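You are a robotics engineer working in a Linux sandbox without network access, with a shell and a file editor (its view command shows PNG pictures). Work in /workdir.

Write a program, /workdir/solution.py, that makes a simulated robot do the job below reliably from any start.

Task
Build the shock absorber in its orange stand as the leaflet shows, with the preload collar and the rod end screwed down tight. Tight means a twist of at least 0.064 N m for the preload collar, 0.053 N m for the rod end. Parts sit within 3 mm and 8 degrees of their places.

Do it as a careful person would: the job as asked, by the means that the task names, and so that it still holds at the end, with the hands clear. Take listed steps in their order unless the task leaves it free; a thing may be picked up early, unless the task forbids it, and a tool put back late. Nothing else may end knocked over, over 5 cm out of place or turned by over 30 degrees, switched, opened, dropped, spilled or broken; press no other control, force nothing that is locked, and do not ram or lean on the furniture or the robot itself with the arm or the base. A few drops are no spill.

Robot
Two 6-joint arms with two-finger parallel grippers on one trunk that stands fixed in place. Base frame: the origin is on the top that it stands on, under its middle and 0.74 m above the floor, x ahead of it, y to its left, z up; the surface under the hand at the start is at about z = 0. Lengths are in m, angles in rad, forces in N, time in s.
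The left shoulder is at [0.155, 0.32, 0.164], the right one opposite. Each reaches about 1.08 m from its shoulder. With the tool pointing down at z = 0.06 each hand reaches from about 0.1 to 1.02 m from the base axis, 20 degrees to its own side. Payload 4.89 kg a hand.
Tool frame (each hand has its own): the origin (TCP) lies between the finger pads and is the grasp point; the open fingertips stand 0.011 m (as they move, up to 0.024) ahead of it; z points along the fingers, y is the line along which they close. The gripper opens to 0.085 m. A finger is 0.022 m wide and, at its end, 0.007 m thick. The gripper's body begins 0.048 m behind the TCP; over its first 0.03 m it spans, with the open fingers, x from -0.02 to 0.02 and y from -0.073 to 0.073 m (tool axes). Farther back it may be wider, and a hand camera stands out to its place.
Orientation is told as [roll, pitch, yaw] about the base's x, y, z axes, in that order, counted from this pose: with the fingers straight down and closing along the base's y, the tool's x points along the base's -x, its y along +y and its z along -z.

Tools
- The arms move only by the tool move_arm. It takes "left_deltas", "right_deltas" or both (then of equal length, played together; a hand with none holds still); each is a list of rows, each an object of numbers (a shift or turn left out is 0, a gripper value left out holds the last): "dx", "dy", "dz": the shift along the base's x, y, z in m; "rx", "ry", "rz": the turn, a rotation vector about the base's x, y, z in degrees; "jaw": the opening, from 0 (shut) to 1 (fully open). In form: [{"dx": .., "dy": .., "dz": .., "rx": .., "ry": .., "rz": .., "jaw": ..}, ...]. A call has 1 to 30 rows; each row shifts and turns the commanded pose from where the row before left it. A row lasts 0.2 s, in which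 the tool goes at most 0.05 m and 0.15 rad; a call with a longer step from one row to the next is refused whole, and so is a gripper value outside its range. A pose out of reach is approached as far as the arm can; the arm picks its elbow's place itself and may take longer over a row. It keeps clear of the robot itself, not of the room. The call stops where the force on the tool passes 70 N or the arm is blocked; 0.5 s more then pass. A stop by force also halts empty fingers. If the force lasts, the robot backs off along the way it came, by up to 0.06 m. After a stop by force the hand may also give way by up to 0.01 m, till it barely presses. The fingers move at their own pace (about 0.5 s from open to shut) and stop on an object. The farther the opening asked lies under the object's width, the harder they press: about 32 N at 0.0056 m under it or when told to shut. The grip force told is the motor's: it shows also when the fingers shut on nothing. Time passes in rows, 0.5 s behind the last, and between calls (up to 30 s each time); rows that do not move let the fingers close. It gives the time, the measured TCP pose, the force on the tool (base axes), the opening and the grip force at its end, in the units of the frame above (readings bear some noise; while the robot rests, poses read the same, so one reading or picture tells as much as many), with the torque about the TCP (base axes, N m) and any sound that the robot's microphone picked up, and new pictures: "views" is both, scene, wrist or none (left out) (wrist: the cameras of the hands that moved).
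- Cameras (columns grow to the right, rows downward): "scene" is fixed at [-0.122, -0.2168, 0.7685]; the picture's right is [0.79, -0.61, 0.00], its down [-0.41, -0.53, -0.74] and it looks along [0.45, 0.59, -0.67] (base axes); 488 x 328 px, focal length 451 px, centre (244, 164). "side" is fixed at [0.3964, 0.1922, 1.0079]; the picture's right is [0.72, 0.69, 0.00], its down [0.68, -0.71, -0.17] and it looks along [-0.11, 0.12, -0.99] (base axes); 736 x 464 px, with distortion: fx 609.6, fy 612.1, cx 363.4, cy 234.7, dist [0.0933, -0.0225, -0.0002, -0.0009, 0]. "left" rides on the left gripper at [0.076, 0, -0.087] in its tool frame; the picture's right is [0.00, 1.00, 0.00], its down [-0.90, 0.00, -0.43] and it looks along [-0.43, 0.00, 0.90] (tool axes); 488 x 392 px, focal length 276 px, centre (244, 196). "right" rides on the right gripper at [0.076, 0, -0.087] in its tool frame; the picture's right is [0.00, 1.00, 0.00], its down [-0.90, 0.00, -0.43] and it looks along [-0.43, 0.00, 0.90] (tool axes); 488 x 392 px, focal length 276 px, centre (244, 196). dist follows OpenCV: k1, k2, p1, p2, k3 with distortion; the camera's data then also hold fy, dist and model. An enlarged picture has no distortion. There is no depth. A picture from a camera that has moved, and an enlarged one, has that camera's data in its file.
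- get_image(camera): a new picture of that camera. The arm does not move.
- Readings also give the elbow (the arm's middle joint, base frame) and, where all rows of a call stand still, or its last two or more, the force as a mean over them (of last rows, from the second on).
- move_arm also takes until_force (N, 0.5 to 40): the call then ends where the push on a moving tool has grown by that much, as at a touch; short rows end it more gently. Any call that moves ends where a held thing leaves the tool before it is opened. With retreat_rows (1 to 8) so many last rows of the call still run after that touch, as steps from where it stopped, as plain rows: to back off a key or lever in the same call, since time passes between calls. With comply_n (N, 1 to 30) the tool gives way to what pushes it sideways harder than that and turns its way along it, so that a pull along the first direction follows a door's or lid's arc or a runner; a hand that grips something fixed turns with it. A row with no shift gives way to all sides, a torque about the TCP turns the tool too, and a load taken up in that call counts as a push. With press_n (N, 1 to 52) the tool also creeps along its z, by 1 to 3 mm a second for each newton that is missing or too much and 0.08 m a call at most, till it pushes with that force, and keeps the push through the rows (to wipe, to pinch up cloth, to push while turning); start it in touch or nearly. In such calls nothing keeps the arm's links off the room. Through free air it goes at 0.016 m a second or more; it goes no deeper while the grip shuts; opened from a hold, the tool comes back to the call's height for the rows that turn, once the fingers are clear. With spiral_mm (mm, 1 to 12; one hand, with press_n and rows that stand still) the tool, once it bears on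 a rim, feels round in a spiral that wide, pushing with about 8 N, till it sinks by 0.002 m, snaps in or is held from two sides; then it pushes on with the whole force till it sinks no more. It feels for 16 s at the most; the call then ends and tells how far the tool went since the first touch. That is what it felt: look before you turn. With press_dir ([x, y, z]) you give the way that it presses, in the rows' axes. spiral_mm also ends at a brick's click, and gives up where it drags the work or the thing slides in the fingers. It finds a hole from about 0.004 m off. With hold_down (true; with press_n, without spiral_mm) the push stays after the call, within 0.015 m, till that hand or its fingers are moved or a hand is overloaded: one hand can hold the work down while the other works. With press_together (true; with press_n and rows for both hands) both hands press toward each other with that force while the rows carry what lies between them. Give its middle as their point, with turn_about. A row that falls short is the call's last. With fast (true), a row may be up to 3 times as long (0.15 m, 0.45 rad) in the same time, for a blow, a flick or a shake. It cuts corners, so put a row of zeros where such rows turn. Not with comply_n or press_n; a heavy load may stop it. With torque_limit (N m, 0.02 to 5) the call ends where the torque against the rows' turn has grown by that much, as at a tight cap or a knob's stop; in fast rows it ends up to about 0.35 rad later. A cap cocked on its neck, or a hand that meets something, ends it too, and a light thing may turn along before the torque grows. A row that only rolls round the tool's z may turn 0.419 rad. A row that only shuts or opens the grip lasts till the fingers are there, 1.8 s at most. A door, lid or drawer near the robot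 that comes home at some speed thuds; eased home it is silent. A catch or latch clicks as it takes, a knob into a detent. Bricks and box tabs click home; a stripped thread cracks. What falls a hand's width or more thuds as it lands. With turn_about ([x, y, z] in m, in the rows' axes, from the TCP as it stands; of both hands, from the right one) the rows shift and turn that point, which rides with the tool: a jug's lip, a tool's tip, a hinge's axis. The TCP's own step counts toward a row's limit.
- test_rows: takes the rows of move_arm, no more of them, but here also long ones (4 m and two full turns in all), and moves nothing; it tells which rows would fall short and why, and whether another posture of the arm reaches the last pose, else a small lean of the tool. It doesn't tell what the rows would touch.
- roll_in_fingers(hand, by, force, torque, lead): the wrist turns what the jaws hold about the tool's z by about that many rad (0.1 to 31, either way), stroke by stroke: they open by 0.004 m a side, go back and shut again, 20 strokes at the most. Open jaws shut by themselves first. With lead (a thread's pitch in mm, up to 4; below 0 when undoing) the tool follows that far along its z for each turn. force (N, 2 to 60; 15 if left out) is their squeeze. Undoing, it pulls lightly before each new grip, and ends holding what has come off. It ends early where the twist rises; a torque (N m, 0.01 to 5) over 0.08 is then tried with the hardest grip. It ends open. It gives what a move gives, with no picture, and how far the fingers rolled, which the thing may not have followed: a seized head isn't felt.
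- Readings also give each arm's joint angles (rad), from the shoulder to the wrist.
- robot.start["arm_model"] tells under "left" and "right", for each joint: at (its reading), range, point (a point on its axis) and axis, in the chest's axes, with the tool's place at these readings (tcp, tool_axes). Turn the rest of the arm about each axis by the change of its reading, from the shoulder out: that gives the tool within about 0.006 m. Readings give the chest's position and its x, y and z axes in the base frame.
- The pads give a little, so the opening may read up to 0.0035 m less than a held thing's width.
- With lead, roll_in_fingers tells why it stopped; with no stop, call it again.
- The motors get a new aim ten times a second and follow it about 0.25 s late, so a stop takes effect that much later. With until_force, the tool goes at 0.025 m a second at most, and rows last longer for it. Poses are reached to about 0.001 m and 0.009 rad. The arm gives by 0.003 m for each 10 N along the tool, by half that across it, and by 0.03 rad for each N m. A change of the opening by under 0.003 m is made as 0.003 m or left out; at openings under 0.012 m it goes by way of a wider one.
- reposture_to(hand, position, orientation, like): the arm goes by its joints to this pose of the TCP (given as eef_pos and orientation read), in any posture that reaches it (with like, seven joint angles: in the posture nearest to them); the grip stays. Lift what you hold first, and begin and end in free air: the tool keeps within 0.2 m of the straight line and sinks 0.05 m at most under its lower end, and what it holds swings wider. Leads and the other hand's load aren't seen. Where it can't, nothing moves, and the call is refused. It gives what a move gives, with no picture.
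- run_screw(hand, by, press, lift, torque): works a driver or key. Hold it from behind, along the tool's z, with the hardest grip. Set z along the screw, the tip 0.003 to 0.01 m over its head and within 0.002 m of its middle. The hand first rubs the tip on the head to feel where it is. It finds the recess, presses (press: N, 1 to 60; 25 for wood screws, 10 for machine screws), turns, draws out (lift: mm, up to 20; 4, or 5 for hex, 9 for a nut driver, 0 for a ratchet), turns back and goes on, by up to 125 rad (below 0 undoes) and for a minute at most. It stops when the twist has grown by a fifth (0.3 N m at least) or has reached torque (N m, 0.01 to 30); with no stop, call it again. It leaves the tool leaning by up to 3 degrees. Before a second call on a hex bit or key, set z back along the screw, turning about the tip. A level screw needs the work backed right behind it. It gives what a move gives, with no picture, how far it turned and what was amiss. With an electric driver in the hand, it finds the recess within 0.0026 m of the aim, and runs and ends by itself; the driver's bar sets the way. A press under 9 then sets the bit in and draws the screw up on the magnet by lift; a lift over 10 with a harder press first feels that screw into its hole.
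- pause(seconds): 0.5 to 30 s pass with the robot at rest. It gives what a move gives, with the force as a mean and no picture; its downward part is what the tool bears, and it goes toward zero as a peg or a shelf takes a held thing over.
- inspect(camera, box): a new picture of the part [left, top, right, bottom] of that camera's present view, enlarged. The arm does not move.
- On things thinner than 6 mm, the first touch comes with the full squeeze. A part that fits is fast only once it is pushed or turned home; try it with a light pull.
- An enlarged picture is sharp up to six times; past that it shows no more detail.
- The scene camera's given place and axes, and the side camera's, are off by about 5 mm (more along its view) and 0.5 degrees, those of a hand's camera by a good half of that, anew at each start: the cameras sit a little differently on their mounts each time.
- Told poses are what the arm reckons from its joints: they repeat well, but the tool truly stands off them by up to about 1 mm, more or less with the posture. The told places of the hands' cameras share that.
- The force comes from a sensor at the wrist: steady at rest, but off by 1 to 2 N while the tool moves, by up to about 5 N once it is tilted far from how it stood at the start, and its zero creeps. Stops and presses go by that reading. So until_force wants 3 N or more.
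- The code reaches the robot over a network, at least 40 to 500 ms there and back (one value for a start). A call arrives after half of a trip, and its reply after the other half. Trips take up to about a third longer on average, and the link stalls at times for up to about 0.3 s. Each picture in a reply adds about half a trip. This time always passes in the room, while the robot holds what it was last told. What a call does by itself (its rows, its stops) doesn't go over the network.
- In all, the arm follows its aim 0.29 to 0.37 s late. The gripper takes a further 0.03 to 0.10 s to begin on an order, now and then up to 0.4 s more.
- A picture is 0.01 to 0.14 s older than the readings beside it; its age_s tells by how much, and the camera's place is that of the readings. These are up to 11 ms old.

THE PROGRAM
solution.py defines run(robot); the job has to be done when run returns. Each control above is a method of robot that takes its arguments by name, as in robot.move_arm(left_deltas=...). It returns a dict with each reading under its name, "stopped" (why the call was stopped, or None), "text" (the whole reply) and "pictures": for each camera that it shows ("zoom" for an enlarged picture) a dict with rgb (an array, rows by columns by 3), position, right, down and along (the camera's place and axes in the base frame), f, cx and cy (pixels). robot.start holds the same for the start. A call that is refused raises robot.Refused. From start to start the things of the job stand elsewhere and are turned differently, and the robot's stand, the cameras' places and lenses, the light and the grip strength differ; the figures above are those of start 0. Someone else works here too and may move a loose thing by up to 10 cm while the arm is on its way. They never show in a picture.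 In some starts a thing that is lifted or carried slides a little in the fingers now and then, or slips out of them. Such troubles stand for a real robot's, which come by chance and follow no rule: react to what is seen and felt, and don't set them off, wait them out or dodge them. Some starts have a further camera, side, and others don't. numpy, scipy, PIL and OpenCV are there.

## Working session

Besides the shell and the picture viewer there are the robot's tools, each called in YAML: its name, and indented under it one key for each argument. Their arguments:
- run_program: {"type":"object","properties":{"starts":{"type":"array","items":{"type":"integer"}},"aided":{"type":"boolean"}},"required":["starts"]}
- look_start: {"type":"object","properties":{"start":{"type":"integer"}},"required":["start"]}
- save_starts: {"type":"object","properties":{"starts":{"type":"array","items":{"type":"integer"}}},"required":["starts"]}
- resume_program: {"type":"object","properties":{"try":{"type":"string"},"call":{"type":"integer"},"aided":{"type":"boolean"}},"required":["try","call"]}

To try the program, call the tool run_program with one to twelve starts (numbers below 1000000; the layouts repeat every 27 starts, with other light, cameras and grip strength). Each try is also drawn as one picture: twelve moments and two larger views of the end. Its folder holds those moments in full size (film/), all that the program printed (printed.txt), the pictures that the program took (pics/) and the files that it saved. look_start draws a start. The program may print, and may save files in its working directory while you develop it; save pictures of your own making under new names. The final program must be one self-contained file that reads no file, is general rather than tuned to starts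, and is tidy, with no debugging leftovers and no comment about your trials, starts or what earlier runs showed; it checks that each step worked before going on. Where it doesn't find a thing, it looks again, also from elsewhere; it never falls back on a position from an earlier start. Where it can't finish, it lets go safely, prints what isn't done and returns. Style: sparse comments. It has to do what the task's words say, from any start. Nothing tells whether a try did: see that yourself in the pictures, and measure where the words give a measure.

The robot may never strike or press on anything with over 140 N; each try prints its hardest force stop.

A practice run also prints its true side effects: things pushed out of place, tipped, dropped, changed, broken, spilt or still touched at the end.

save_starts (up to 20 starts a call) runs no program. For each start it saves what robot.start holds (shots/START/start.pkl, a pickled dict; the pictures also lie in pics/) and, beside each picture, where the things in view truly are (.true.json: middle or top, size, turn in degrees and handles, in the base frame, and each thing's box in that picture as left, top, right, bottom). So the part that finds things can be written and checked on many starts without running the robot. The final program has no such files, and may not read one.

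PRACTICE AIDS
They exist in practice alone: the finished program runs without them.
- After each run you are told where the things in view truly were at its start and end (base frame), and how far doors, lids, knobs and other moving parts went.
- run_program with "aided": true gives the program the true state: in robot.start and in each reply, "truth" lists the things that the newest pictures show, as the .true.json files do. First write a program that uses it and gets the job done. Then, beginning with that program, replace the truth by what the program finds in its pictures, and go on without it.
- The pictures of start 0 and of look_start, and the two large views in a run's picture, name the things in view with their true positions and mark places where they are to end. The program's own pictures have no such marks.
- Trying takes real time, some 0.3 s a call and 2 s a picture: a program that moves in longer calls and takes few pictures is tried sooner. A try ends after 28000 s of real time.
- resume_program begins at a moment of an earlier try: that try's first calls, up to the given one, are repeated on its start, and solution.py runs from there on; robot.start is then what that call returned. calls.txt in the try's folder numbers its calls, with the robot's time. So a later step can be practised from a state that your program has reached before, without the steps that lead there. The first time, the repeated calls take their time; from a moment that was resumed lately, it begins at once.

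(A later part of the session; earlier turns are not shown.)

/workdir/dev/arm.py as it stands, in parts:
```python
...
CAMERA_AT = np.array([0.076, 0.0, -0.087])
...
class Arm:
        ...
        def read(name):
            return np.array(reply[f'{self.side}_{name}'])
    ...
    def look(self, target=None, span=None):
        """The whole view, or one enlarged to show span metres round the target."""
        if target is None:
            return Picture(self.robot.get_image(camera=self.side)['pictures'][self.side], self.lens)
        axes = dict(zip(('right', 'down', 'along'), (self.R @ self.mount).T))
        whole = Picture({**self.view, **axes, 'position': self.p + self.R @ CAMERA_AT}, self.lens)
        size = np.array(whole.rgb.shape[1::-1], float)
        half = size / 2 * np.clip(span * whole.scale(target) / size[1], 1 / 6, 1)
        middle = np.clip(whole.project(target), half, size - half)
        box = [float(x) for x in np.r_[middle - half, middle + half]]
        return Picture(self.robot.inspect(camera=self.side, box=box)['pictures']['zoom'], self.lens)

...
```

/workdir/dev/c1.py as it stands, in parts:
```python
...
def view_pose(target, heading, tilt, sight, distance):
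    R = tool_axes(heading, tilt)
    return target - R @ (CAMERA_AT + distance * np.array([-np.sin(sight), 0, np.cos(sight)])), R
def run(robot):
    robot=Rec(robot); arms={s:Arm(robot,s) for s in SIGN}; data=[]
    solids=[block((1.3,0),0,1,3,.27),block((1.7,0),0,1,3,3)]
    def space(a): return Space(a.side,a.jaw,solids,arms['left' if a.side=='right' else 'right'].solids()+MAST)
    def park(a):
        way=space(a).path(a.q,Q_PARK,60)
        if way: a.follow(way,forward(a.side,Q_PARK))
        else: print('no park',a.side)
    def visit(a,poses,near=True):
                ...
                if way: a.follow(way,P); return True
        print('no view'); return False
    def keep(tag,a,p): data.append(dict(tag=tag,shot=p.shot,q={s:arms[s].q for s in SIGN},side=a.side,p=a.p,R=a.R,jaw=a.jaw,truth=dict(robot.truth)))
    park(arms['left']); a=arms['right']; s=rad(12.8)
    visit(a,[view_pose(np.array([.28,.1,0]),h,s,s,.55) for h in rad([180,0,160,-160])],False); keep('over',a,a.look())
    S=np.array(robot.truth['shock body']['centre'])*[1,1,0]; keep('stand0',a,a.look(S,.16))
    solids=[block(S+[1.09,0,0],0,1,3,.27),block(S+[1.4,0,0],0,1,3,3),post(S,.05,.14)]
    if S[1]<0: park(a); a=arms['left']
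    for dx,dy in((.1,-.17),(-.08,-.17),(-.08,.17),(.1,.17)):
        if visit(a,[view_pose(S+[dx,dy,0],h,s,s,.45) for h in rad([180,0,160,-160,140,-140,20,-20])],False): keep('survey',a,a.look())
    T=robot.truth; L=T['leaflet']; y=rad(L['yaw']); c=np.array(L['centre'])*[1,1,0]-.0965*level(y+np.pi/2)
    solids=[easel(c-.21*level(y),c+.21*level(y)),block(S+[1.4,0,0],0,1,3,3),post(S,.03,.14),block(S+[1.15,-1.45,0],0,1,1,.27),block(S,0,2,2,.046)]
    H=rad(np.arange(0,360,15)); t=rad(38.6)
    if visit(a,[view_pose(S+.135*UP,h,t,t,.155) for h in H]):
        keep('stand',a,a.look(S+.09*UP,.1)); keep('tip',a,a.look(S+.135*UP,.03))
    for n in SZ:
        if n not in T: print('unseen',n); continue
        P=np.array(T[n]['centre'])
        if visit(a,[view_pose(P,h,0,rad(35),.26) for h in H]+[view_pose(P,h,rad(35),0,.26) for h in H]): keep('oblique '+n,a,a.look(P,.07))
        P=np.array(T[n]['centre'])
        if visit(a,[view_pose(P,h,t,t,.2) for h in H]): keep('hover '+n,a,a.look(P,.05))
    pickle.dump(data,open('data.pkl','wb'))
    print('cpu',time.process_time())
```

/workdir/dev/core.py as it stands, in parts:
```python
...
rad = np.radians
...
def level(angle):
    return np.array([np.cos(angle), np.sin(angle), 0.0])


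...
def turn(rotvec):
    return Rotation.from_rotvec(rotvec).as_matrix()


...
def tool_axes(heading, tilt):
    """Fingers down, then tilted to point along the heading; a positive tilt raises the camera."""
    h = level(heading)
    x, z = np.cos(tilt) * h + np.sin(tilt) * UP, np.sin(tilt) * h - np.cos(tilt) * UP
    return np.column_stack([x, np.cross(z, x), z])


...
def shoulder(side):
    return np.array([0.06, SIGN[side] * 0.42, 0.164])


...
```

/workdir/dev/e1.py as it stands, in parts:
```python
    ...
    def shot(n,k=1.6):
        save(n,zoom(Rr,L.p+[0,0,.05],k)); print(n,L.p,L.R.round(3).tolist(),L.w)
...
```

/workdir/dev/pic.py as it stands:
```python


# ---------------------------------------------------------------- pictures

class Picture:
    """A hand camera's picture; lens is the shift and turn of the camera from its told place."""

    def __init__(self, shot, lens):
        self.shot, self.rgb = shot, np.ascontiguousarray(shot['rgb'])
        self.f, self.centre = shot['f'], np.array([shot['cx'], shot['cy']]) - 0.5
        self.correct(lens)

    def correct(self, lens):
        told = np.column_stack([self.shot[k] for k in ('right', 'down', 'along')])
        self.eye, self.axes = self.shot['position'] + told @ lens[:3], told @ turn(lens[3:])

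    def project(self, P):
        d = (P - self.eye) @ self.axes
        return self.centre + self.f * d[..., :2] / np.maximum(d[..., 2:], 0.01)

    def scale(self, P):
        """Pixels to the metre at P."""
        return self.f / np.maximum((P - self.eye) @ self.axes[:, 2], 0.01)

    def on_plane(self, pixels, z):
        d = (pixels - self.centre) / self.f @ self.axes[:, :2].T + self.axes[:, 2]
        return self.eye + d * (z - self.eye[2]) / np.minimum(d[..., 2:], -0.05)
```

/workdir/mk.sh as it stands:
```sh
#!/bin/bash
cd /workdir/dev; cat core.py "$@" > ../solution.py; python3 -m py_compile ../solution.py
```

run_program:
  starts: [0,5]
  aided: true

```text
start 0: the program ran to its end; ended at 57 s after 37 calls; force stops 0; side effects: none; picture: runs/026_start0/film.png
truly, at the start (base frame, m): short spring middle [0.317, 0.192, 0.009], turned -175.0 degrees; spring coupler middle [0.089, 0.308, 0.007], turned 67.0 degrees; bump stop middle [0.159, 0.261, 0.007], turned -45.0 degrees; long spring middle [0.368, 0.243, 0.023], turned 59.0 degrees; spring seat middle [0.329, 0.316, 0.006], turned -58.0 degrees; preload collar middle [0.2, 0.343, 0.006], turned -35.0 degrees; rod end middle [0.389, 0.289, 0.005], turned 120.0 degrees; leaflet middle [0.545, 0.451, 0.133], turned -84.0 degrees; peg stand middle [0.31, 0.13, 0.009], turned -90.0 degrees; gearbox cover middle [0.325, -0.128, 0.016], turned -87.0 degrees; skate bearing middle [0.226, -0.088, 0.017], turned -90.0 degrees; shock body middle [0.25, 0.32, 0.075], turned -90.0 degrees; skate bearing middle [0.226, -0.13, 0.017], turned -90.0 degrees; skate bearing middle [0.184, -0.088, 0.017], turned -90.0 degrees; skate bearing middle [0.184, -0.13, 0.017], turned -90.0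 degrees; bearing rack middle [0.205, -0.13, 0.009], turned -90.0 degrees
truly, at the end (base frame, m): short spring middle [0.317, 0.192, 0.009], turned -175.0 degrees; spring coupler middle [0.089, 0.308, 0.007], turned 67.0 degrees; bump stop middle [0.159, 0.261, 0.007], turned -45.0 degrees; long spring middle [0.368, 0.243, 0.023], turned 59.0 degrees; spring seat middle [0.329, 0.316, 0.006], turned -58.0 degrees; preload collar middle [0.2, 0.343, 0.006], turned -35.0 degrees; rod end middle [0.389, 0.289, 0.005], turned 120.0 degrees; shock body middle [0.25, 0.32, 0.075], turned -90.0 degrees; peg stand middle [0.31, 0.13, 0.009], turned -90.0 degrees; leaflet middle [0.545, 0.451, 0.133], turned -84.0 degrees; skate bearing middle [0.226, -0.088, 0.017], turned -90.0 degrees; skate bearing middle [0.184, -0.088, 0.017], turned -90.0 degrees
no view
no view
no view
cpu 1.08229684

start 5: the program ran to its end; ended at 75 s after 39 calls; force stops 0; side effects: none; picture: runs/026_start5/film.png
truly, at the start (base frame, m): short spring middle [0.437, 0.194, 0.009], turned -42.0 degrees; spring coupler middle [0.189, 0.322, 0.007], turned 16.0 degrees; bump stop middle [0.21, 0.363, 0.007], turned -67.0 degrees; long spring middle [0.237, 0.447, 0.023], turned -147.0 degrees; spring seat middle [0.274, 0.545, 0.006], turned 47.0 degrees; preload collar middle [0.254, 0.306, 0.006], turned -152.0 degrees; rod end middle [0.149, 0.065, 0.005], turned 171.0 degrees; gearbox cover middle [0.325, -0.078, 0.016], turned -87.0 degrees; peg stand middle [0.31, 0.18, 0.009], turned -90.0 degrees; skate bearing middle [0.226, -0.038, 0.017], turned -90.0 degrees; shock body middle [0.25, 0.37, 0.075], turned -90.0 degrees; skate bearing middle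 [0.226, -0.08, 0.017], turned -90.0 degrees; skate bearing middle [0.184, -0.038, 0.017], turned -90.0 degrees; skate bearing middle [0.226, -0.122, 0.017], turned -90.0 degrees; skate bearing middle [0.184, -0.08, 0.017], turned -90.0 degrees; bearing rack middle [0.205, -0.08, 0.009], turned -90.0 degrees
truly, at the end (base frame, m): short spring middle [0.437, 0.194, 0.009], turned -42.0 degrees; spring coupler middle [0.189, 0.322, 0.007], turned 16.0 degrees; bump stop middle [0.21, 0.363, 0.007], turned -67.0 degrees; long spring middle [0.237, 0.447, 0.023], turned -147.0 degrees; spring seat middle [0.274, 0.545, 0.006], turned 47.0 degrees; preload collar middle [0.254, 0.306, 0.006], turned -152.0 degrees; rod end middle [0.149, 0.065, 0.005], turned 171.0 degrees; skate bearing middle [0.184, -0.038, 0.017], turned -90.0 degrees; skate bearing middle [0.226, -0.038, 0.017], turned -90.0 degrees; skate bearing middle [0.184, -0.08, 0.017], turned -90.0 degrees; bearing rack middle [0.205, -0.08, 0.009], turned -90.0 degrees; skate bearing middle [0.226, -0.08, 0.017], turned -90.0 degrees; skate bearing middle [0.184, -0.122, 0.017], turned -90.0 degrees; peg stand middle [0.31, 0.18, 0.009], turned -90.0 degrees; skate bearing middle [0.226, -0.122, 0.017], turned -90.0 degrees; gearbox cover middle [0.325, -0.078, 0.016], turned -87.0 degrees
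no park left
no view
no view
no view
no view
cpu 1.25565978
```

```bash
cd /workdir; cat > dv.py <<'EOF'
import pickle,sys,glob,numpy as np,cv2
def load(run): return pickle.load(open(glob.glob(f'/workdir/runs/{run}')[0]+'/data.pkl','rb'))
def sheet(ims,cols,sc,out='m.png',labels=None):
    ims=[cv2.resize(i,None,fx=sc,fy=sc,interpolation=cv2.INTER_AREA) for i in ims]
    h=max(i.shape[0] for i in ims);w=max(i.shape[1] for i in ims)
    M=np.zeros((h*((len(ims)+cols-1)//cols),w*cols,3),np.uint8)
    for k,i in enumerate(ims):
        if labels: cv2.putText(i,str(labels[k]),(3,13),0,.42,(255,255,0),1)
        M[k//cols*h:k//cols*h+i.shape[0],k%cols*w:k%cols*w+i.shape[1]]=i
    cv2.imwrite('/workdir/'+out,M[...,::-1])
EOF
python3 - <<'EOF'
from dv import *
D=load('026_start0')+load('026_start5')
print([d['tag'] for d in D])
D=[d for d in D if d['tag'] in('over','survey','stand0')]
sheet([d['shot']['rgb'] for d in D],3,1,labels=[d['tag'] for d in D])
EOF
```

```text
['over', 'stand0', 'survey', 'survey', 'stand', 'tip', 'oblique short spring', 'hover short spring', 'oblique long spring', 'hover long spring', 'oblique preload collar', 'oblique spring coupler', 'hover spring coupler', 'oblique bump stop', 'hover bump stop', 'oblique spring seat', 'hover spring seat', 'oblique rod end', 'hover rod end', 'over', 'stand0', 'survey', 'survey', 'stand', 'tip', 'oblique short spring', 'hover short spring', 'oblique long spring', 'oblique preload collar', 'hover preload collar', 'oblique spring coupler', 'hover spring coupler', 'oblique bump stop', 'oblique spring seat', 'hover spring seat', 'oblique rod end', 'hover rod end']
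```

View /workdir/m.png

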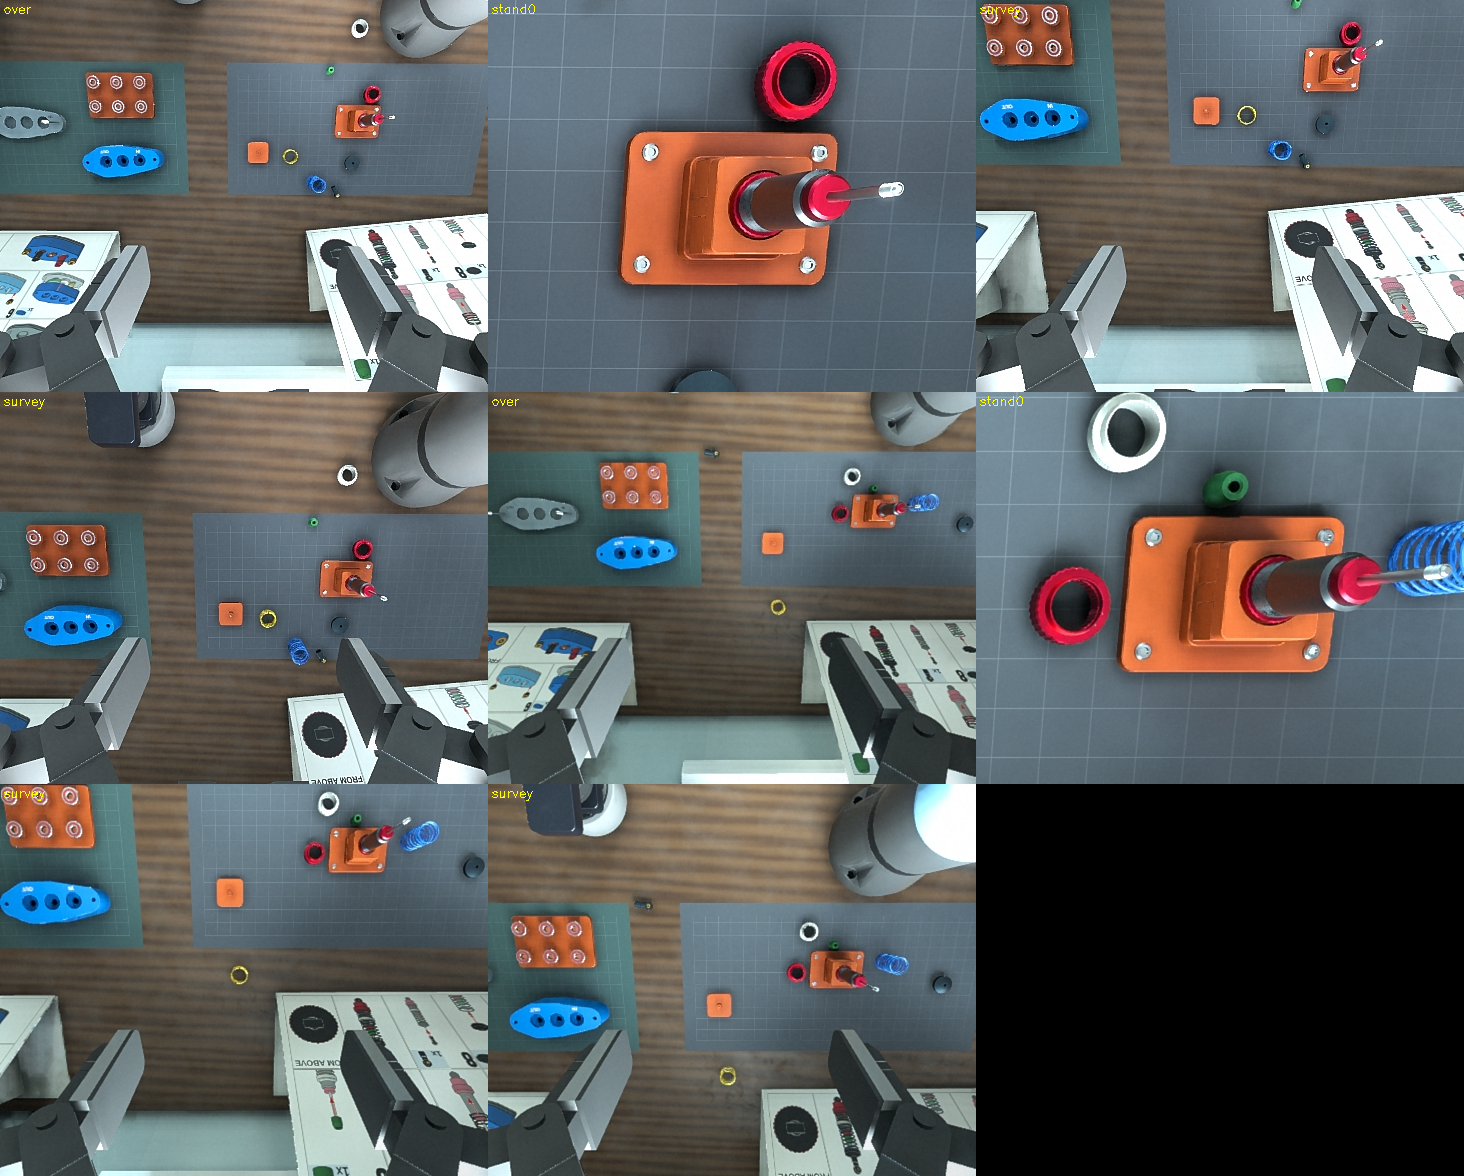

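```bash
cd /workdir; python3 - <<'EOF'
import re
p=open('dev/pic.py').read()
p=p.replace('''"""A hand camera's picture; lens is the shift and turn of the camera from its told place."""

    def __init__(self, shot, lens):
        self.shot, self.rgb = shot, np.ascontiguousarray(shot['rgb'])''','''"""A hand camera's picture; lens is the camera's shift and turn from its told place, in the tool's axes."""

    def __init__(self, shot, tool, lens):
        self.shot, self.tool, self.rgb = shot, tool, np.ascontiguousarray(shot['rgb'])''')
p=p.replace("self.shot['position'] + told @ lens[:3], told @ turn(lens[3:])","self.shot['position'] + self.tool @ lens[:3], turn(self.tool @ lens[3:]) @ told")
open('dev/pic.py','w').write(p)
a=open('dev/arm.py').read()
a=a.replace(", self.lens)",", self.R, self.lens)")
open('dev/arm.py','w').write(a)
c=open('dev/c1.py').read()
c=c.replace('''def run(robot):''','''def views(side,target,sight,distance,leans,headings):
    away=target-shoulder(side); a=np.arctan2(away[1],away[0])
    for lean in rad(leans):
        for d in rad([0,45,-45,90,-90,135,-135,180] if lean else [0]):
            for h in headings:
                R=turn(lean*level(a+d-np.pi/2))@tool_axes(h,sight)
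                yield target - R @ (CAMERA_AT + distance * np.array([-np.sin(sight), 0, np.cos(sight)])), R
def run(robot):''')
c=c.replace("[view_pose(S+[dx,dy,0],h,s,s,.45) for h in rad([180,0,160,-160,140,-140,20,-20])]","views(a.side,S+[dx,dy,0],s,.45,[0,10,20,30],rad([180,0,160,-160]))")
c=c.replace("((.1,-.17),(-.08,-.17),(-.08,.17),(.1,.17))","((.11,-.17),(-.09,-.17),(-.09,.17),(.11,.17))")
c=c.replace("[view_pose(P,h,0,rad(35),.26) for h in H]+[view_pose(P,h,rad(35),0,.26) for h in H]","views(a.side,P,s,.26,[35],H[::3])")
open('dev/c1.py','w').write(c)
EOF
grep -n "self.lens" dev/arm.py; ./mk.sh pic.py arm.py c1.py
```

```text
17:        self.view, self.lens = robot.start['pictures'][side], np.zeros(6)
80:            return Picture(self.robot.get_image(camera=self.side)['pictures'][self.side], self.R, self.lens)
82:        whole = Picture({**self.view, **axes, 'position': self.p + self.R @ CAMERA_AT}, self.R, self.lens)
87:        return Picture(self.robot.inspect(camera=self.side, box=box)['pictures']['zoom'], self.R, self.lens)
```

run_program:
  starts: [28,29,30,31,35,36,40,41,44,47,49,51]
  aided: true

```text
start 28: the program ran to its end; ended at 81 s after 43 calls; force stops 0; side effects: none; picture: runs/027_start28/film.png
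truly, at the start (base frame, m): short spring middle [0.204, 0.198, 0.009], turned -9.0 degrees; spring coupler middle [0.191, 0.343, 0.007], turned 35.0 degrees; bump stop middle [0.094, 0.249, 0.007], turned -74.0 degrees; long spring middle [0.376, 0.332, 0.023], turned 156.0 degrees; spring seat middle [0.172, 0.046, 0.006], turned -1.0 degrees; preload collar middle [0.245, 0.111, 0.006], turned 142.0 degrees; rod end middle [0.306, 0.353, 0.005], turned 64.0 degrees; leaflet middle [0.53, 0.405, 0.133], turned -89.0 degrees; peg stand middle [0.31, 0.08, 0.009], turned -90.0 degrees; gearbox cover middle [0.325, -0.178, 0.016], turned -87.0 degrees; skate bearing middle [0.226, -0.138, 0.017], turned -90.0 degrees; skate bearing middle [0.226, -0.18, 0.017], turned -90.0 degrees; shock body middle [0.25, 0.27, 0.075], turned -90.0 degrees
truly, at the end (base frame, m): short spring middle [0.204, 0.198, 0.009], turned -9.0 degrees; spring coupler middle [0.191, 0.343, 0.007], turned 35.0 degrees; bump stop middle [0.094, 0.249, 0.007], turned -74.0 degrees; long spring middle [0.376, 0.332, 0.023], turned 156.0 degrees; spring seat middle [0.172, 0.046, 0.006], turned -1.0 degrees; preload collar middle [0.245, 0.111, 0.006], turned 142.0 degrees; rod end middle [0.306, 0.353, 0.005], turned 64.0 degrees; shock body middle [0.25, 0.27, 0.075], turned -90.0 degrees; leaflet middle [0.53, 0.405, 0.133], turned -89.0 degrees; peg stand middle [0.31, 0.08, 0.009], turned -90.0 degrees
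no view
cpu 1.423492259

start 29: the program ran to its end; ended at 99 s after 44 calls; force stops 0; side effects: none; picture: runs/027_start29/film.png
truly, at the start (base frame, m): short spring middle [0.412, -0.295, 0.009], turned -180.0 degrees; spring coupler middle [0.21, -0.1, 0.007], turned 160.0 degrees; bump stop middle [0.243, -0.208, 0.007], turned 27.0 degrees; long spring middle [0.261, 0.084, 0.023], turned 160.0 degrees; spring seat middle [0.094, -0.065, 0.006], turned 105.0 degrees; preload collar middle [0.358, -0.157, 0.006], turned -23.0 degrees; rod end middle [0.306, -0.282, 0.005], turned -32.0 degrees; shock body middle [0.3, -0.13, 0.075], turned -90.0 degrees; gearbox cover middle [0.375, -0.578, 0.016], turned -87.0 degrees; leaflet middle [0.595, -0.08, 0.133], turned -98.0 degrees; skate bearing middle [0.276, -0.538, 0.017], turned -90.0 degrees; skate bearing middle [0.276, -0.58, 0.017], turned -90.0 degrees; skate bearing middle [0.276, -0.622, 0.017], turned -90.0 degrees; skate bearing middle [0.234, -0.538, 0.017], turned -90.0 degrees; bearing rack middle [0.255, -0.58, 0.009], turned -90.0 degrees; leaflet middle [0.619, -0.82, 0.133], turned -90.0 degrees
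truly, at the end (base frame, m): short spring middle [0.412, -0.295, 0.009], turned -180.0 degrees; spring coupler middle [0.21, -0.1, 0.007], turned 160.0 degrees; bump stop middle [0.243, -0.208, 0.007], turned 27.0 degrees; long spring middle [0.261, 0.084, 0.023], turned 160.0 degrees; spring seat middle [0.094, -0.065, 0.006], turned 105.0 degrees; preload collar middle [0.358, -0.157, 0.006], turned -23.0 degrees; rod end middle [0.306, -0.282, 0.005], turned -32.0 degrees; peg stand middle [0.36, -0.32, 0.009], turned -90.0 degrees; shock body middle [0.3, -0.13, 0.075], turned -90.0 degrees; skate bearing middle [0.276, -0.538, 0.017], turned -90.0 degrees; skate bearing middle [0.234, -0.538, 0.017], turned -90.0 degrees; skate bearing middle [0.276, -0.58, 0.017], turned -90.0 degrees; bearing rack middle [0.255, -0.58, 0.009], turned -90.0 degrees; gearbox cover middle [0.375, -0.578, 0.016], turned -87.0 degrees; skate bearing middle [0.276, -0.622, 0.017], turned -90.0 degrees; leaflet middle [0.595, -0.08, 0.133], turned -98.0 degrees
cpu 1.12226454

start 30: the program ran to its end; ended at 79 s after 43 calls; force stops 0; side effects: none; picture: runs/027_start30/film.png
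truly, at the start (base frame, m): short spring middle [0.374, 0.23, 0.009], turned -121.0 degrees; spring coupler middle [0.452, 0.263, 0.007], turned 108.0 degrees; bump stop middle [0.271, 0.219, 0.007], turned 48.0 degrees; long spring middle [0.186, 0.126, 0.023], turned -132.0 degrees; spring seat middle [0.415, 0.083, 0.006], turned 102.0 degrees; preload collar middle [0.297, 0.474, 0.006], turned -66.0 degrees; rod end middle [0.256, 0.35, 0.005], turned 48.0 degrees; peg stand middle [0.36, 0.08, 0.009], turned -90.0 degrees; shock body middle [0.3, 0.27, 0.075], turned -90.0 degrees; skate bearing middle [0.276, -0.138, 0.017], turned -90.0 degrees; gearbox cover middle [0.375, -0.178, 0.016], turned -87.0 degrees; skate bearing middle [0.276, -0.18, 0.017], turned -90.0 degrees; skate bearing middle [0.234, -0.18, 0.017], turned -90.0 degrees; bearing rack middle [0.255, -0.18, 0.009], turned -90.0 degrees; skate bearing middle [0.276, -0.222, 0.017], turned -90.0 degrees; skate bearing middle [0.234, -0.222, 0.017], turned -90.0 degrees
truly, at the end (base frame, m): short spring middle [0.374, 0.23, 0.009], turned -121.0 degrees; spring coupler middle [0.452, 0.263, 0.007], turned 108.0 degrees; bump stop middle [0.271, 0.219, 0.007], turned 48.0 degrees; long spring middle [0.186, 0.126, 0.023], turned -132.0 degrees; spring seat middle [0.415, 0.083, 0.006], turned 102.0 degrees; preload collar middle [0.297, 0.474, 0.006], turned -66.0 degrees; rod end middle [0.256, 0.35, 0.005], turned 48.0 degrees; shock body middle [0.3, 0.27, 0.075], turned -90.0 degrees; peg stand middle [0.36, 0.08, 0.009], turned -90.0 degrees; leaflet middle [0.607, 0.452, 0.133], turned -88.0 degrees; skate bearing middle [0.276, -0.138, 0.017], turned -90.0 degrees
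no view
cpu 1.240711979

start 31: the program ran to its end; ended at 98 s after 45 calls; force stops 0; side effects: none; picture: runs/027_start31/film.png
truly, at the start (base frame, m): short spring middle [0.288, -0.125, 0.009], turned 17.0 degrees; spring coupler middle [0.297, 0.099, 0.007], turned 158.0 degrees; bump stop middle [0.32, 0.027, 0.007], turned 12.0 degrees; long spring middle [0.454, -0.064, 0.023], turned 18.0 degrees; spring seat middle [0.494, -0.273, 0.006], turned 164.0 degrees; preload collar middle [0.23, -0.006, 0.006], turned 78.0 degrees; rod end middle [0.214, -0.117, 0.005], turned -66.0 degrees; leaflet middle [0.627, 0.112, 0.133], turned -90.0 degrees; gearbox cover middle [0.375, -0.478, 0.016], turned -87.0 degrees; shock body middle [0.3, -0.03, 0.075], turned -90.0 degrees; leaflet middle [0.619, -0.72, 0.133], turned -90.0 degrees; skate bearing middle [0.276, -0.48, 0.017], turned -90.0 degrees; skate bearing middle [0.276, -0.522, 0.017], turned -90.0 degrees; skate bearing middle [0.276, -0.438, 0.017], turned -90.0 degrees; bearing rack middle [0.255, -0.48, 0.009], turned -90.0 degrees; skate bearing middle [0.234, -0.522, 0.017], turned -90.0 degrees
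truly, at the end (base frame, m): short spring middle [0.288, -0.125, 0.009], turned 17.0 degrees; spring coupler middle [0.297, 0.099, 0.007], turned 158.0 degrees; bump stop middle [0.32, 0.027, 0.007], turned 12.0 degrees; long spring middle [0.454, -0.064, 0.023], turned 18.0 degrees; spring seat middle [0.494, -0.273, 0.006], turned 164.0 degrees; preload collar middle [0.23, -0.006, 0.006], turned 78.0 degrees; rod end middle [0.214, -0.117, 0.005], turned -66.0 degrees; shock body middle [0.3, -0.03, 0.075], turned -90.0 degrees; peg stand middle [0.36, -0.22, 0.009], turned -90.0 degrees; skate bearing middle [0.234, -0.438, 0.017], turned -90.0 degrees; skate bearing middle [0.276, -0.438, 0.017], turned -90.0 degrees; skate bearing middle [0.234, -0.48, 0.017], turned -90.0 degrees; skate bearing middle [0.276, -0.48, 0.017], turned -90.0 degrees; bearing rack middle [0.255, -0.48, 0.009], turned -90.0 degrees; gearbox cover middle [0.375, -0.478, 0.016], turned -87.0 degrees; skate bearing middle [0.234, -0.522, 0.017], turned -90.0 degrees
cpu 1.203638109

start 35: the program ran to its end; ended at 80 s after 40 calls; force stops 0; side effects: none; picture: runs/027_start35/film.png
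truly, at the start (base frame, m): short spring middle [0.348, 0.215, 0.009], turned -26.0 degrees; spring coupler middle [0.234, 0.498, 0.007], turned 132.0 degrees; bump stop middle [0.347, 0.435, 0.007], turned 113.0 degrees; long spring middle [0.158, 0.342, 0.023], turned 94.0 degrees; spring seat middle [0.303, 0.392, 0.006], turned -163.0 degrees; preload collar middle [0.129, 0.177, 0.006], turned 64.0 degrees; rod end middle [0.411, 0.236, 0.005], turned 179.0 degrees; leaflet middle [0.56, 0.359, 0.133], turned -86.0 degrees; peg stand middle [0.31, 0.13, 0.009], turned -90.0 degrees; gearbox cover middle [0.325, -0.128, 0.016], turned -87.0 degrees; skate bearing middle [0.226, -0.088, 0.017], turned -90.0 degrees; shock body middle [0.25, 0.32, 0.075], turned -90.0 degrees; skate bearing middle [0.184, -0.088, 0.017], turned -90.0 degrees; skate bearing middle [0.226, -0.13, 0.017], turned -90.0 degrees
truly, at the end (base frame, m): short spring middle [0.348, 0.215, 0.009], turned -26.0 degrees; spring coupler middle [0.234, 0.498, 0.007], turned 132.0 degrees; bump stop middle [0.347, 0.435, 0.007], turned 113.0 degrees; long spring middle [0.158, 0.342, 0.023], turned 94.0 degrees; spring seat middle [0.303, 0.392, 0.006], turned -163.0 degrees; preload collar middle [0.129, 0.177, 0.006], turned 64.0 degrees; rod end middle [0.411, 0.236, 0.005], turned 179.0 degrees; peg stand middle [0.31, 0.13, 0.009], turned -90.0 degrees; leaflet middle [0.56, 0.359, 0.133], turned -86.0 degrees; shock body middle [0.25, 0.32, 0.075], turned -90.0 degrees; gearbox cover middle [0.325, -0.128, 0.016], turned -87.0 degrees; skate bearing middle [0.226, -0.088, 0.017], turned -90.0 degrees; skate bearing middle [0.184, -0.088, 0.017], turned -90.0 degrees; skate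 bearing middle [0.226, -0.13, 0.017], turned -90.0 degrees; bearing rack middle [0.205, -0.13, 0.009], turned -90.0 degrees; skate bearing middle [0.184, -0.13, 0.017], turned -90.0 degrees
no view
no view
cpu 1.11518511

start 36: the program ran to its end; ended at 97 s after 45 calls; force stops 0; side effects: none; picture: runs/027_start36/film.png
truly, at the start (base frame, m): short spring middle [0.279, -0.045, 0.009], turned 43.0 degrees; spring coupler middle [0.241, 0.072, 0.007], turned 107.0 degrees; bump stop middle [0.27, 0.409, 0.007], turned 66.0 degrees; long spring middle [0.24, 0.327, 0.023], turned -89.0 degrees; spring seat middle [0.419, -0.001, 0.006], turned -136.0 degrees; preload collar middle [0.245, 0.142, 0.006], turned 125.0 degrees; rod end middle [0.146, 0.211, 0.005], turned -39.0 degrees; peg stand middle [0.31, 0.03, 0.009], turned -90.0 degrees; leaflet middle [0.459, 0.379, 0.133], turned -97.0 degrees; shock body middle [0.25, 0.22, 0.075], turned -90.0 degrees; gearbox cover middle [0.325, -0.228, 0.016], turned -87.0 degrees
truly, at the end (base frame, m): short spring middle [0.279, -0.045, 0.009], turned 43.0 degrees; spring coupler middle [0.241, 0.072, 0.007], turned 107.0 degrees; bump stop middle [0.27, 0.409, 0.007], turned 66.0 degrees; long spring middle [0.24, 0.327, 0.023], turned -89.0 degrees; spring seat middle [0.419, -0.001, 0.006], turned -136.0 degrees; preload collar middle [0.245, 0.142, 0.006], turned 125.0 degrees; rod end middle [0.146, 0.211, 0.005], turned -39.0 degrees; shock body middle [0.25, 0.22, 0.075], turned -90.0 degrees; peg stand middle [0.31, 0.03, 0.009], turned -90.0 degrees; leaflet middle [0.459, 0.379, 0.133], turned -97.0 degrees; skate bearing middle [0.184, -0.188, 0.017],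 turned -90.0 degrees; skate bearing middle [0.226, -0.188, 0.017], turned -90.0 degrees; skate bearing middle [0.184, -0.23, 0.017], turned -90.0 degrees
cpu 1.30770798

start 40: the program ran to its end; ended at 74 s after 41 calls; force stops 0; side effects: none; picture: runs/027_start40/film.png
truly, at the start (base frame, m): short spring middle [0.088, -0.049, 0.009], turned -168.0 degrees; spring coupler middle [0.246, 0.141, 0.007], turned -67.0 degrees; bump stop middle [0.348, -0.028, 0.007], turned -76.0 degrees; long spring middle [0.137, 0.079, 0.023], turned -168.0 degrees; spring seat middle [0.165, 0.218, 0.006], turned -135.0 degrees; preload collar middle [0.37, 0.253, 0.006], turned 168.0 degrees; rod end middle [0.239, 0.262, 0.01], turned 20.0 degrees; peg stand middle [0.31, 0.03, 0.009], turned -90.0 degrees; leaflet middle [0.526, 0.393, 0.133], turned -88.0 degrees; shock body middle [0.25, 0.22, 0.075], turned -90.0 degrees; gearbox cover middle [0.325, -0.228, 0.016], turned -87.0 degrees; skate bearing middle [0.226, -0.188, 0.017], turned -90.0 degrees
truly, at the end (base frame, m): short spring middle [0.088, -0.049, 0.009], turned -168.0 degrees; spring coupler middle [0.246, 0.141, 0.007], turned -67.0 degrees; bump stop middle [0.348, -0.028, 0.007], turned -76.0 degrees; long spring middle [0.137, 0.079, 0.023], turned -168.0 degrees; spring seat middle [0.165, 0.218, 0.006], turned -135.0 degrees; preload collar middle [0.37, 0.253, 0.006], turned 168.0 degrees; rod end middle [0.239, 0.262, 0.01], turned 20.0 degrees; shock body middle [0.25, 0.22, 0.075], turned -90.0 degrees; peg stand middle [0.31, 0.03, 0.009], turned -90.0 degrees; leaflet middle [0.526, 0.393, 0.133], turned -88.0 degrees
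no view
cpu 1.125291719

start 41: the program ran to its end; ended at 97 s after 45 calls; force stops 0; side effects: none; picture: runs/027_start41/film.png
truly, at the start (base frame, m): short spring middle [0.402, -0.402, 0.009], turned 79.0 degrees; spring coupler middle [0.356, -0.1, 0.007], turned 110.0 degrees; bump stop middle [0.263, -0.165, 0.007], turned -80.0 degrees; long spring middle [0.101, -0.186, 0.023], turned -158.0 degrees; spring seat middle [0.343, 0.091, 0.006], turned 137.0 degrees; preload collar middle [0.158, -0.031, 0.006], turned -155.0 degrees; rod end middle [0.241, -0.132, 0.005], turned 86.0 degrees; gearbox cover middle [0.375, -0.578, 0.016], turned -87.0 degrees; shock body middle [0.3, -0.13, 0.075], turned -90.0 degrees; leaflet middle [0.569, -0.139, 0.133], turned -106.0 degrees; skate bearing middle [0.276, -0.538, 0.017], turned -90.0 degrees; skate bearing middle [0.276, -0.58, 0.017], turned -90.0 degrees; skate bearing middle [0.276, -0.622, 0.017], turned -90.0 degrees; skate bearing middle [0.234, -0.538, 0.017], turned -90.0 degrees; peg stand middle [0.36, -0.32, 0.009], turned -90.0 degrees; bearing rack middle [0.255, -0.58, 0.009], turned -90.0 degrees
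truly, at the end (base frame, m): short spring middle [0.402, -0.402, 0.009], turned 79.0 degrees; spring coupler middle [0.356, -0.1, 0.007], turned 110.0 degrees; bump stop middle [0.263, -0.165, 0.007], turned -80.0 degrees; long spring middle [0.101, -0.186, 0.023], turned -158.0 degrees; spring seat middle [0.343, 0.091, 0.006], turned 137.0 degrees; preload collar middle [0.158, -0.031, 0.006], turned -155.0 degrees; rod end middle [0.241, -0.132, 0.005], turned 86.0 degrees; shock body middle [0.3, -0.13, 0.075], turned -90.0 degrees; peg stand middle [0.36, -0.32, 0.009], turned -90.0 degrees; leaflet middle [0.569, -0.139, 0.133], turned -106.0 degrees; skate bearing middle [0.234, -0.538, 0.017], turned -90.0 degrees; skate bearing middle [0.276, -0.538, 0.017], turned -90.0 degrees
cpu 1.268273028

start 44: the program ran to its end; ended at 69 s after 41 calls; force stops 0; side effects: none; picture: runs/027_start44/film.png
truly, at the start (base frame, m): short spring middle [0.108, 0.139, 0.009], turned -93.0 degrees; spring coupler middle [0.355, 0.477, 0.007], turned 9.0 degrees; bump stop middle [0.29, 0.344, 0.007], turned -129.0 degrees; long spring middle [0.238, 0.379, 0.023], turned -126.0 degrees; spring seat middle [0.28, 0.195, 0.006], turned -103.0 degrees; preload collar middle [0.354, 0.348, 0.006], turned 24.0 degrees; rod end middle [0.201, 0.105, 0.005], turned 149.0 degrees; leaflet middle [0.547, 0.45, 0.133], turned -91.0 degrees; peg stand middle [0.31, 0.13, 0.009], turned -90.0 degrees; gearbox cover middle [0.325, -0.128, 0.016], turned -87.0 degrees; shock body middle [0.25, 0.32, 0.075], turned -90.0 degrees; bearing rack middle [0.205, -0.13, 0.009], turned -90.0 degrees
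truly, at the end (base frame, m): short spring middle [0.108, 0.139, 0.009], turned -93.0 degrees; spring coupler middle [0.355, 0.477, 0.007], turned 9.0 degrees; bump stop middle [0.29, 0.344, 0.007], turned -129.0 degrees; long spring middle [0.307, 0.448, 0.023], turned -121.0 degrees; spring seat middle [0.28, 0.195, 0.006], turned -103.0 degrees; preload collar middle [0.354, 0.348, 0.006], turned 24.0 degrees; rod end middle [0.201, 0.105, 0.005], turned 149.0 degrees; peg stand middle [0.31, 0.13, 0.009], turned -90.0 degrees; skate bearing middle [0.226, -0.088, 0.017], turned -90.0 degrees; skate bearing middle [0.184, -0.088, 0.017], turned -90.0 degrees; shock body middle [0.25, 0.32, 0.075], turned -90.0 degrees; skate bearing middle [0.184, -0.13, 0.017], turned -90.0 degrees; bearing rack middle [0.205, -0.13, 0.009], turned -90.0 degrees
no view
cpu 1.09110537

start 47: the program ran to its end; ended at 65 s after 37 calls; force stops 0; side effects: none; picture: runs/027_start47/film.png
truly, at the start (base frame, m): short spring middle [0.206, 0.444, 0.009], turned 43.0 degrees; spring coupler middle [0.291, 0.389, 0.007], turned 24.0 degrees; bump stop middle [0.234, 0.388, 0.007], turned -69.0 degrees; long spring middle [0.394, 0.417, 0.023], turned -71.0 degrees; spring seat middle [0.324, 0.204, 0.006], turned -118.0 degrees; preload collar middle [0.359, 0.295, 0.006], turned 113.0 degrees; rod end middle [0.259, 0.071, 0.005], turned -125.0 degrees; leaflet middle [0.548, 0.412, 0.133], turned -90.0 degrees; shock body middle [0.25, 0.32, 0.075], turned -90.0 degrees; peg stand middle [0.31, 0.13, 0.009], turned -90.0 degrees; gearbox cover middle [0.325, -0.128, 0.016], turned -87.0 degrees; skate bearing middle [0.226, -0.088, 0.017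], turned -90.0 degrees; skate bearing middle [0.226, -0.13, 0.017], turned -90.0 degrees; skate bearing middle [0.184, -0.088, 0.017], turned -90.0 degrees; skate bearing middle [0.184, -0.13, 0.017], turned -90.0 degrees; bearing rack middle [0.205, -0.13, 0.009], turned -90.0 degrees
truly, at the end (base frame, m): short spring middle [0.206, 0.444, 0.009], turned 43.0 degrees; spring coupler middle [0.291, 0.389, 0.007], turned 24.0 degrees; bump stop middle [0.234, 0.388, 0.007], turned -69.0 degrees; long spring middle [0.394, 0.417, 0.023], turned -71.0 degrees; spring seat middle [0.324, 0.204, 0.006], turned -118.0 degrees; preload collar middle [0.359, 0.295, 0.006], turned 113.0 degrees; rod end middle [0.259, 0.071, 0.005], turned -125.0 degrees; peg stand middle [0.31, 0.13, 0.009], turned -90.0 degrees; skate bearing middle [0.226, -0.088, 0.017], turned -90.0 degrees; skate bearing middle [0.184, -0.088, 0.017], turned -90.0 degrees; skate bearing middle [0.226, -0.13, 0.017], turned -90.0 degrees; gearbox cover middle [0.325, -0.128, 0.016], turned -87.0 degrees; bearing rack middle [0.205, -0.13, 0.009], turned -90.0 degrees; skate bearing middle [0.184, -0.13, 0.017], turned -90.0 degrees; shock body middle [0.25, 0.32, 0.075], turned -90.0 degrees; skate bearing middle [0.226, -0.172, 0.017], turned -90.0 degrees
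no view
no view
no view
cpu 0.993933879

start 49: the program ran to its end; ended at 100 s after 46 calls; force stops 0; side effects: none; picture: runs/027_start49/film.png
truly, at the start (base frame, m): short spring middle [0.244, 0.136, 0.009], turned 18.0 degrees; spring coupler middle [0.23, 0.23, 0.007], turned -130.0 degrees; bump stop middle [0.237, 0.05, 0.007], turned 168.0 degrees; long spring middle [0.204, 0.35, 0.023], turned 162.0 degrees; spring seat middle [0.442, 0.11, 0.006], turned -79.0 degrees; preload collar middle [0.364, 0.153, 0.006], turned 179.0 degrees; rod end middle [0.192, -0.016, 0.005], turned 98.0 degrees; leaflet middle [0.59, 0.362, 0.133], turned -92.0 degrees; peg stand middle [0.36, -0.02, 0.009], turned -90.0 degrees; shock body middle [0.3, 0.17, 0.075], turned -90.0 degrees; gearbox cover middle [0.375, -0.278, 0.016], turned -87.0 degrees; skate bearing middle [0.276, -0.238, 0.017], turned -90.0 degrees; skate bearing middle [0.234, -0.238, 0.017], turned -90.0 degrees; skate bearing middle [0.276, -0.28, 0.017], turned -90.0 degrees; bearing rack middle [0.255, -0.28, 0.009], turned -90.0 degrees; skate bearing middle [0.234, -0.28, 0.017], turned -90.0 degrees
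truly, at the end (base frame, m): short spring middle [0.244, 0.136, 0.009], turned 18.0 degrees; spring coupler middle [0.23, 0.23, 0.007], turned -130.0 degrees; bump stop middle [0.237, 0.05, 0.007], turned 168.0 degrees; long spring middle [0.204, 0.35, 0.023], turned 162.0 degrees; spring seat middle [0.442, 0.11, 0.006], turned -79.0 degrees; preload collar middle [0.364, 0.153, 0.006], turned 179.0 degrees; rod end middle [0.192, -0.016, 0.005], turned 98.0 degrees; peg stand middle [0.36, -0.02, 0.009], turned -90.0 degrees; shock body middle [0.3, 0.17, 0.075], turned -90.0 degrees; skate bearing middle [0.234, -0.238, 0.017], turned -90.0 degrees; skate bearing middle [0.276, -0.238, 0.017], turned -90.0 degrees; skate bearing middle [0.234, -0.28, 0.017], turned -90.0 degrees; bearing rack middle [0.255, -0.28, 0.009], turned -90.0 degrees; skate bearing middle [0.276, -0.28, 0.017], turned -90.0 degrees; skate bearing middle [0.234, -0.322, 0.017], turned -90.0 degrees; skate bearing middle [0.276, -0.322, 0.017], turned -90.0 degrees
cpu 1.230228609

start 51: the program ran to its end; ended at 66 s after 42 calls; force stops 0; side effects: none; picture: runs/027_start51/film.png
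truly, at the start (base frame, m): short spring middle [0.215, 0.121, 0.009], turned 94.0 degrees; spring coupler middle [0.098, 0.244, 0.007], turned -52.0 degrees; bump stop middle [0.164, 0.285, 0.007], turned -145.0 degrees; long spring middle [0.171, 0.202, 0.023], turned 77.0 degrees; spring seat middle [0.177, 0.333, 0.006], turned 69.0 degrees; preload collar middle [0.306, 0.434, 0.006], turned -103.0 degrees; rod end middle [0.209, 0.259, 0.005], turned 27.0 degrees; leaflet middle [0.553, 0.359, 0.133], turned -83.0 degrees; peg stand middle [0.31, 0.13, 0.009], turned -90.0 degrees; gearbox cover middle [0.325, -0.128, 0.016], turned -87.0 degrees; shock body middle [0.25, 0.32, 0.075], turned -90.0 degrees; bearing rack middle [0.205, -0.13, 0.009], turned -90.0 degrees
truly, at the end (base frame, m): short spring middle [0.215, 0.121, 0.009], turned 94.0 degrees; spring coupler middle [0.098, 0.244, 0.007], turned -52.0 degrees; bump stop middle [0.164, 0.285, 0.007], turned -145.0 degrees; long spring middle [0.171, 0.202, 0.023], turned 77.0 degrees; spring seat middle [0.177, 0.333, 0.006], turned 69.0 degrees; preload collar middle [0.306, 0.434, 0.006], turned -103.0 degrees; rod end middle [0.209, 0.259, 0.005], turned 27.0 degrees; shock body middle [0.25, 0.32, 0.075], turned -90.0 degrees; peg stand middle [0.31, 0.13, 0.009], turned -90.0 degrees; leaflet middle [0.553, 0.359, 0.133], turned -83.0 degrees; gearbox cover middle [0.325, -0.128, 0.016], turned -87.0 degrees
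no view
cpu 1.16709598
```

```bash
cd /workdir; python3 - <<'EOF'
from dv import *
ims=[];lab=[]
for s in (28, 29, 30, 31, 35, 36, 40, 41, 44, 47, 49, 51):
    D=[d for d in load(f'027_start{s}') if d['tag']=='survey']
    ims.append(D[s%len(D)]['shot']['rgb']); lab.append(f'{s} n{len(D)}')
sheet(ims,4,.8,labels=lab)
EOF
```

```text
(no output)
```

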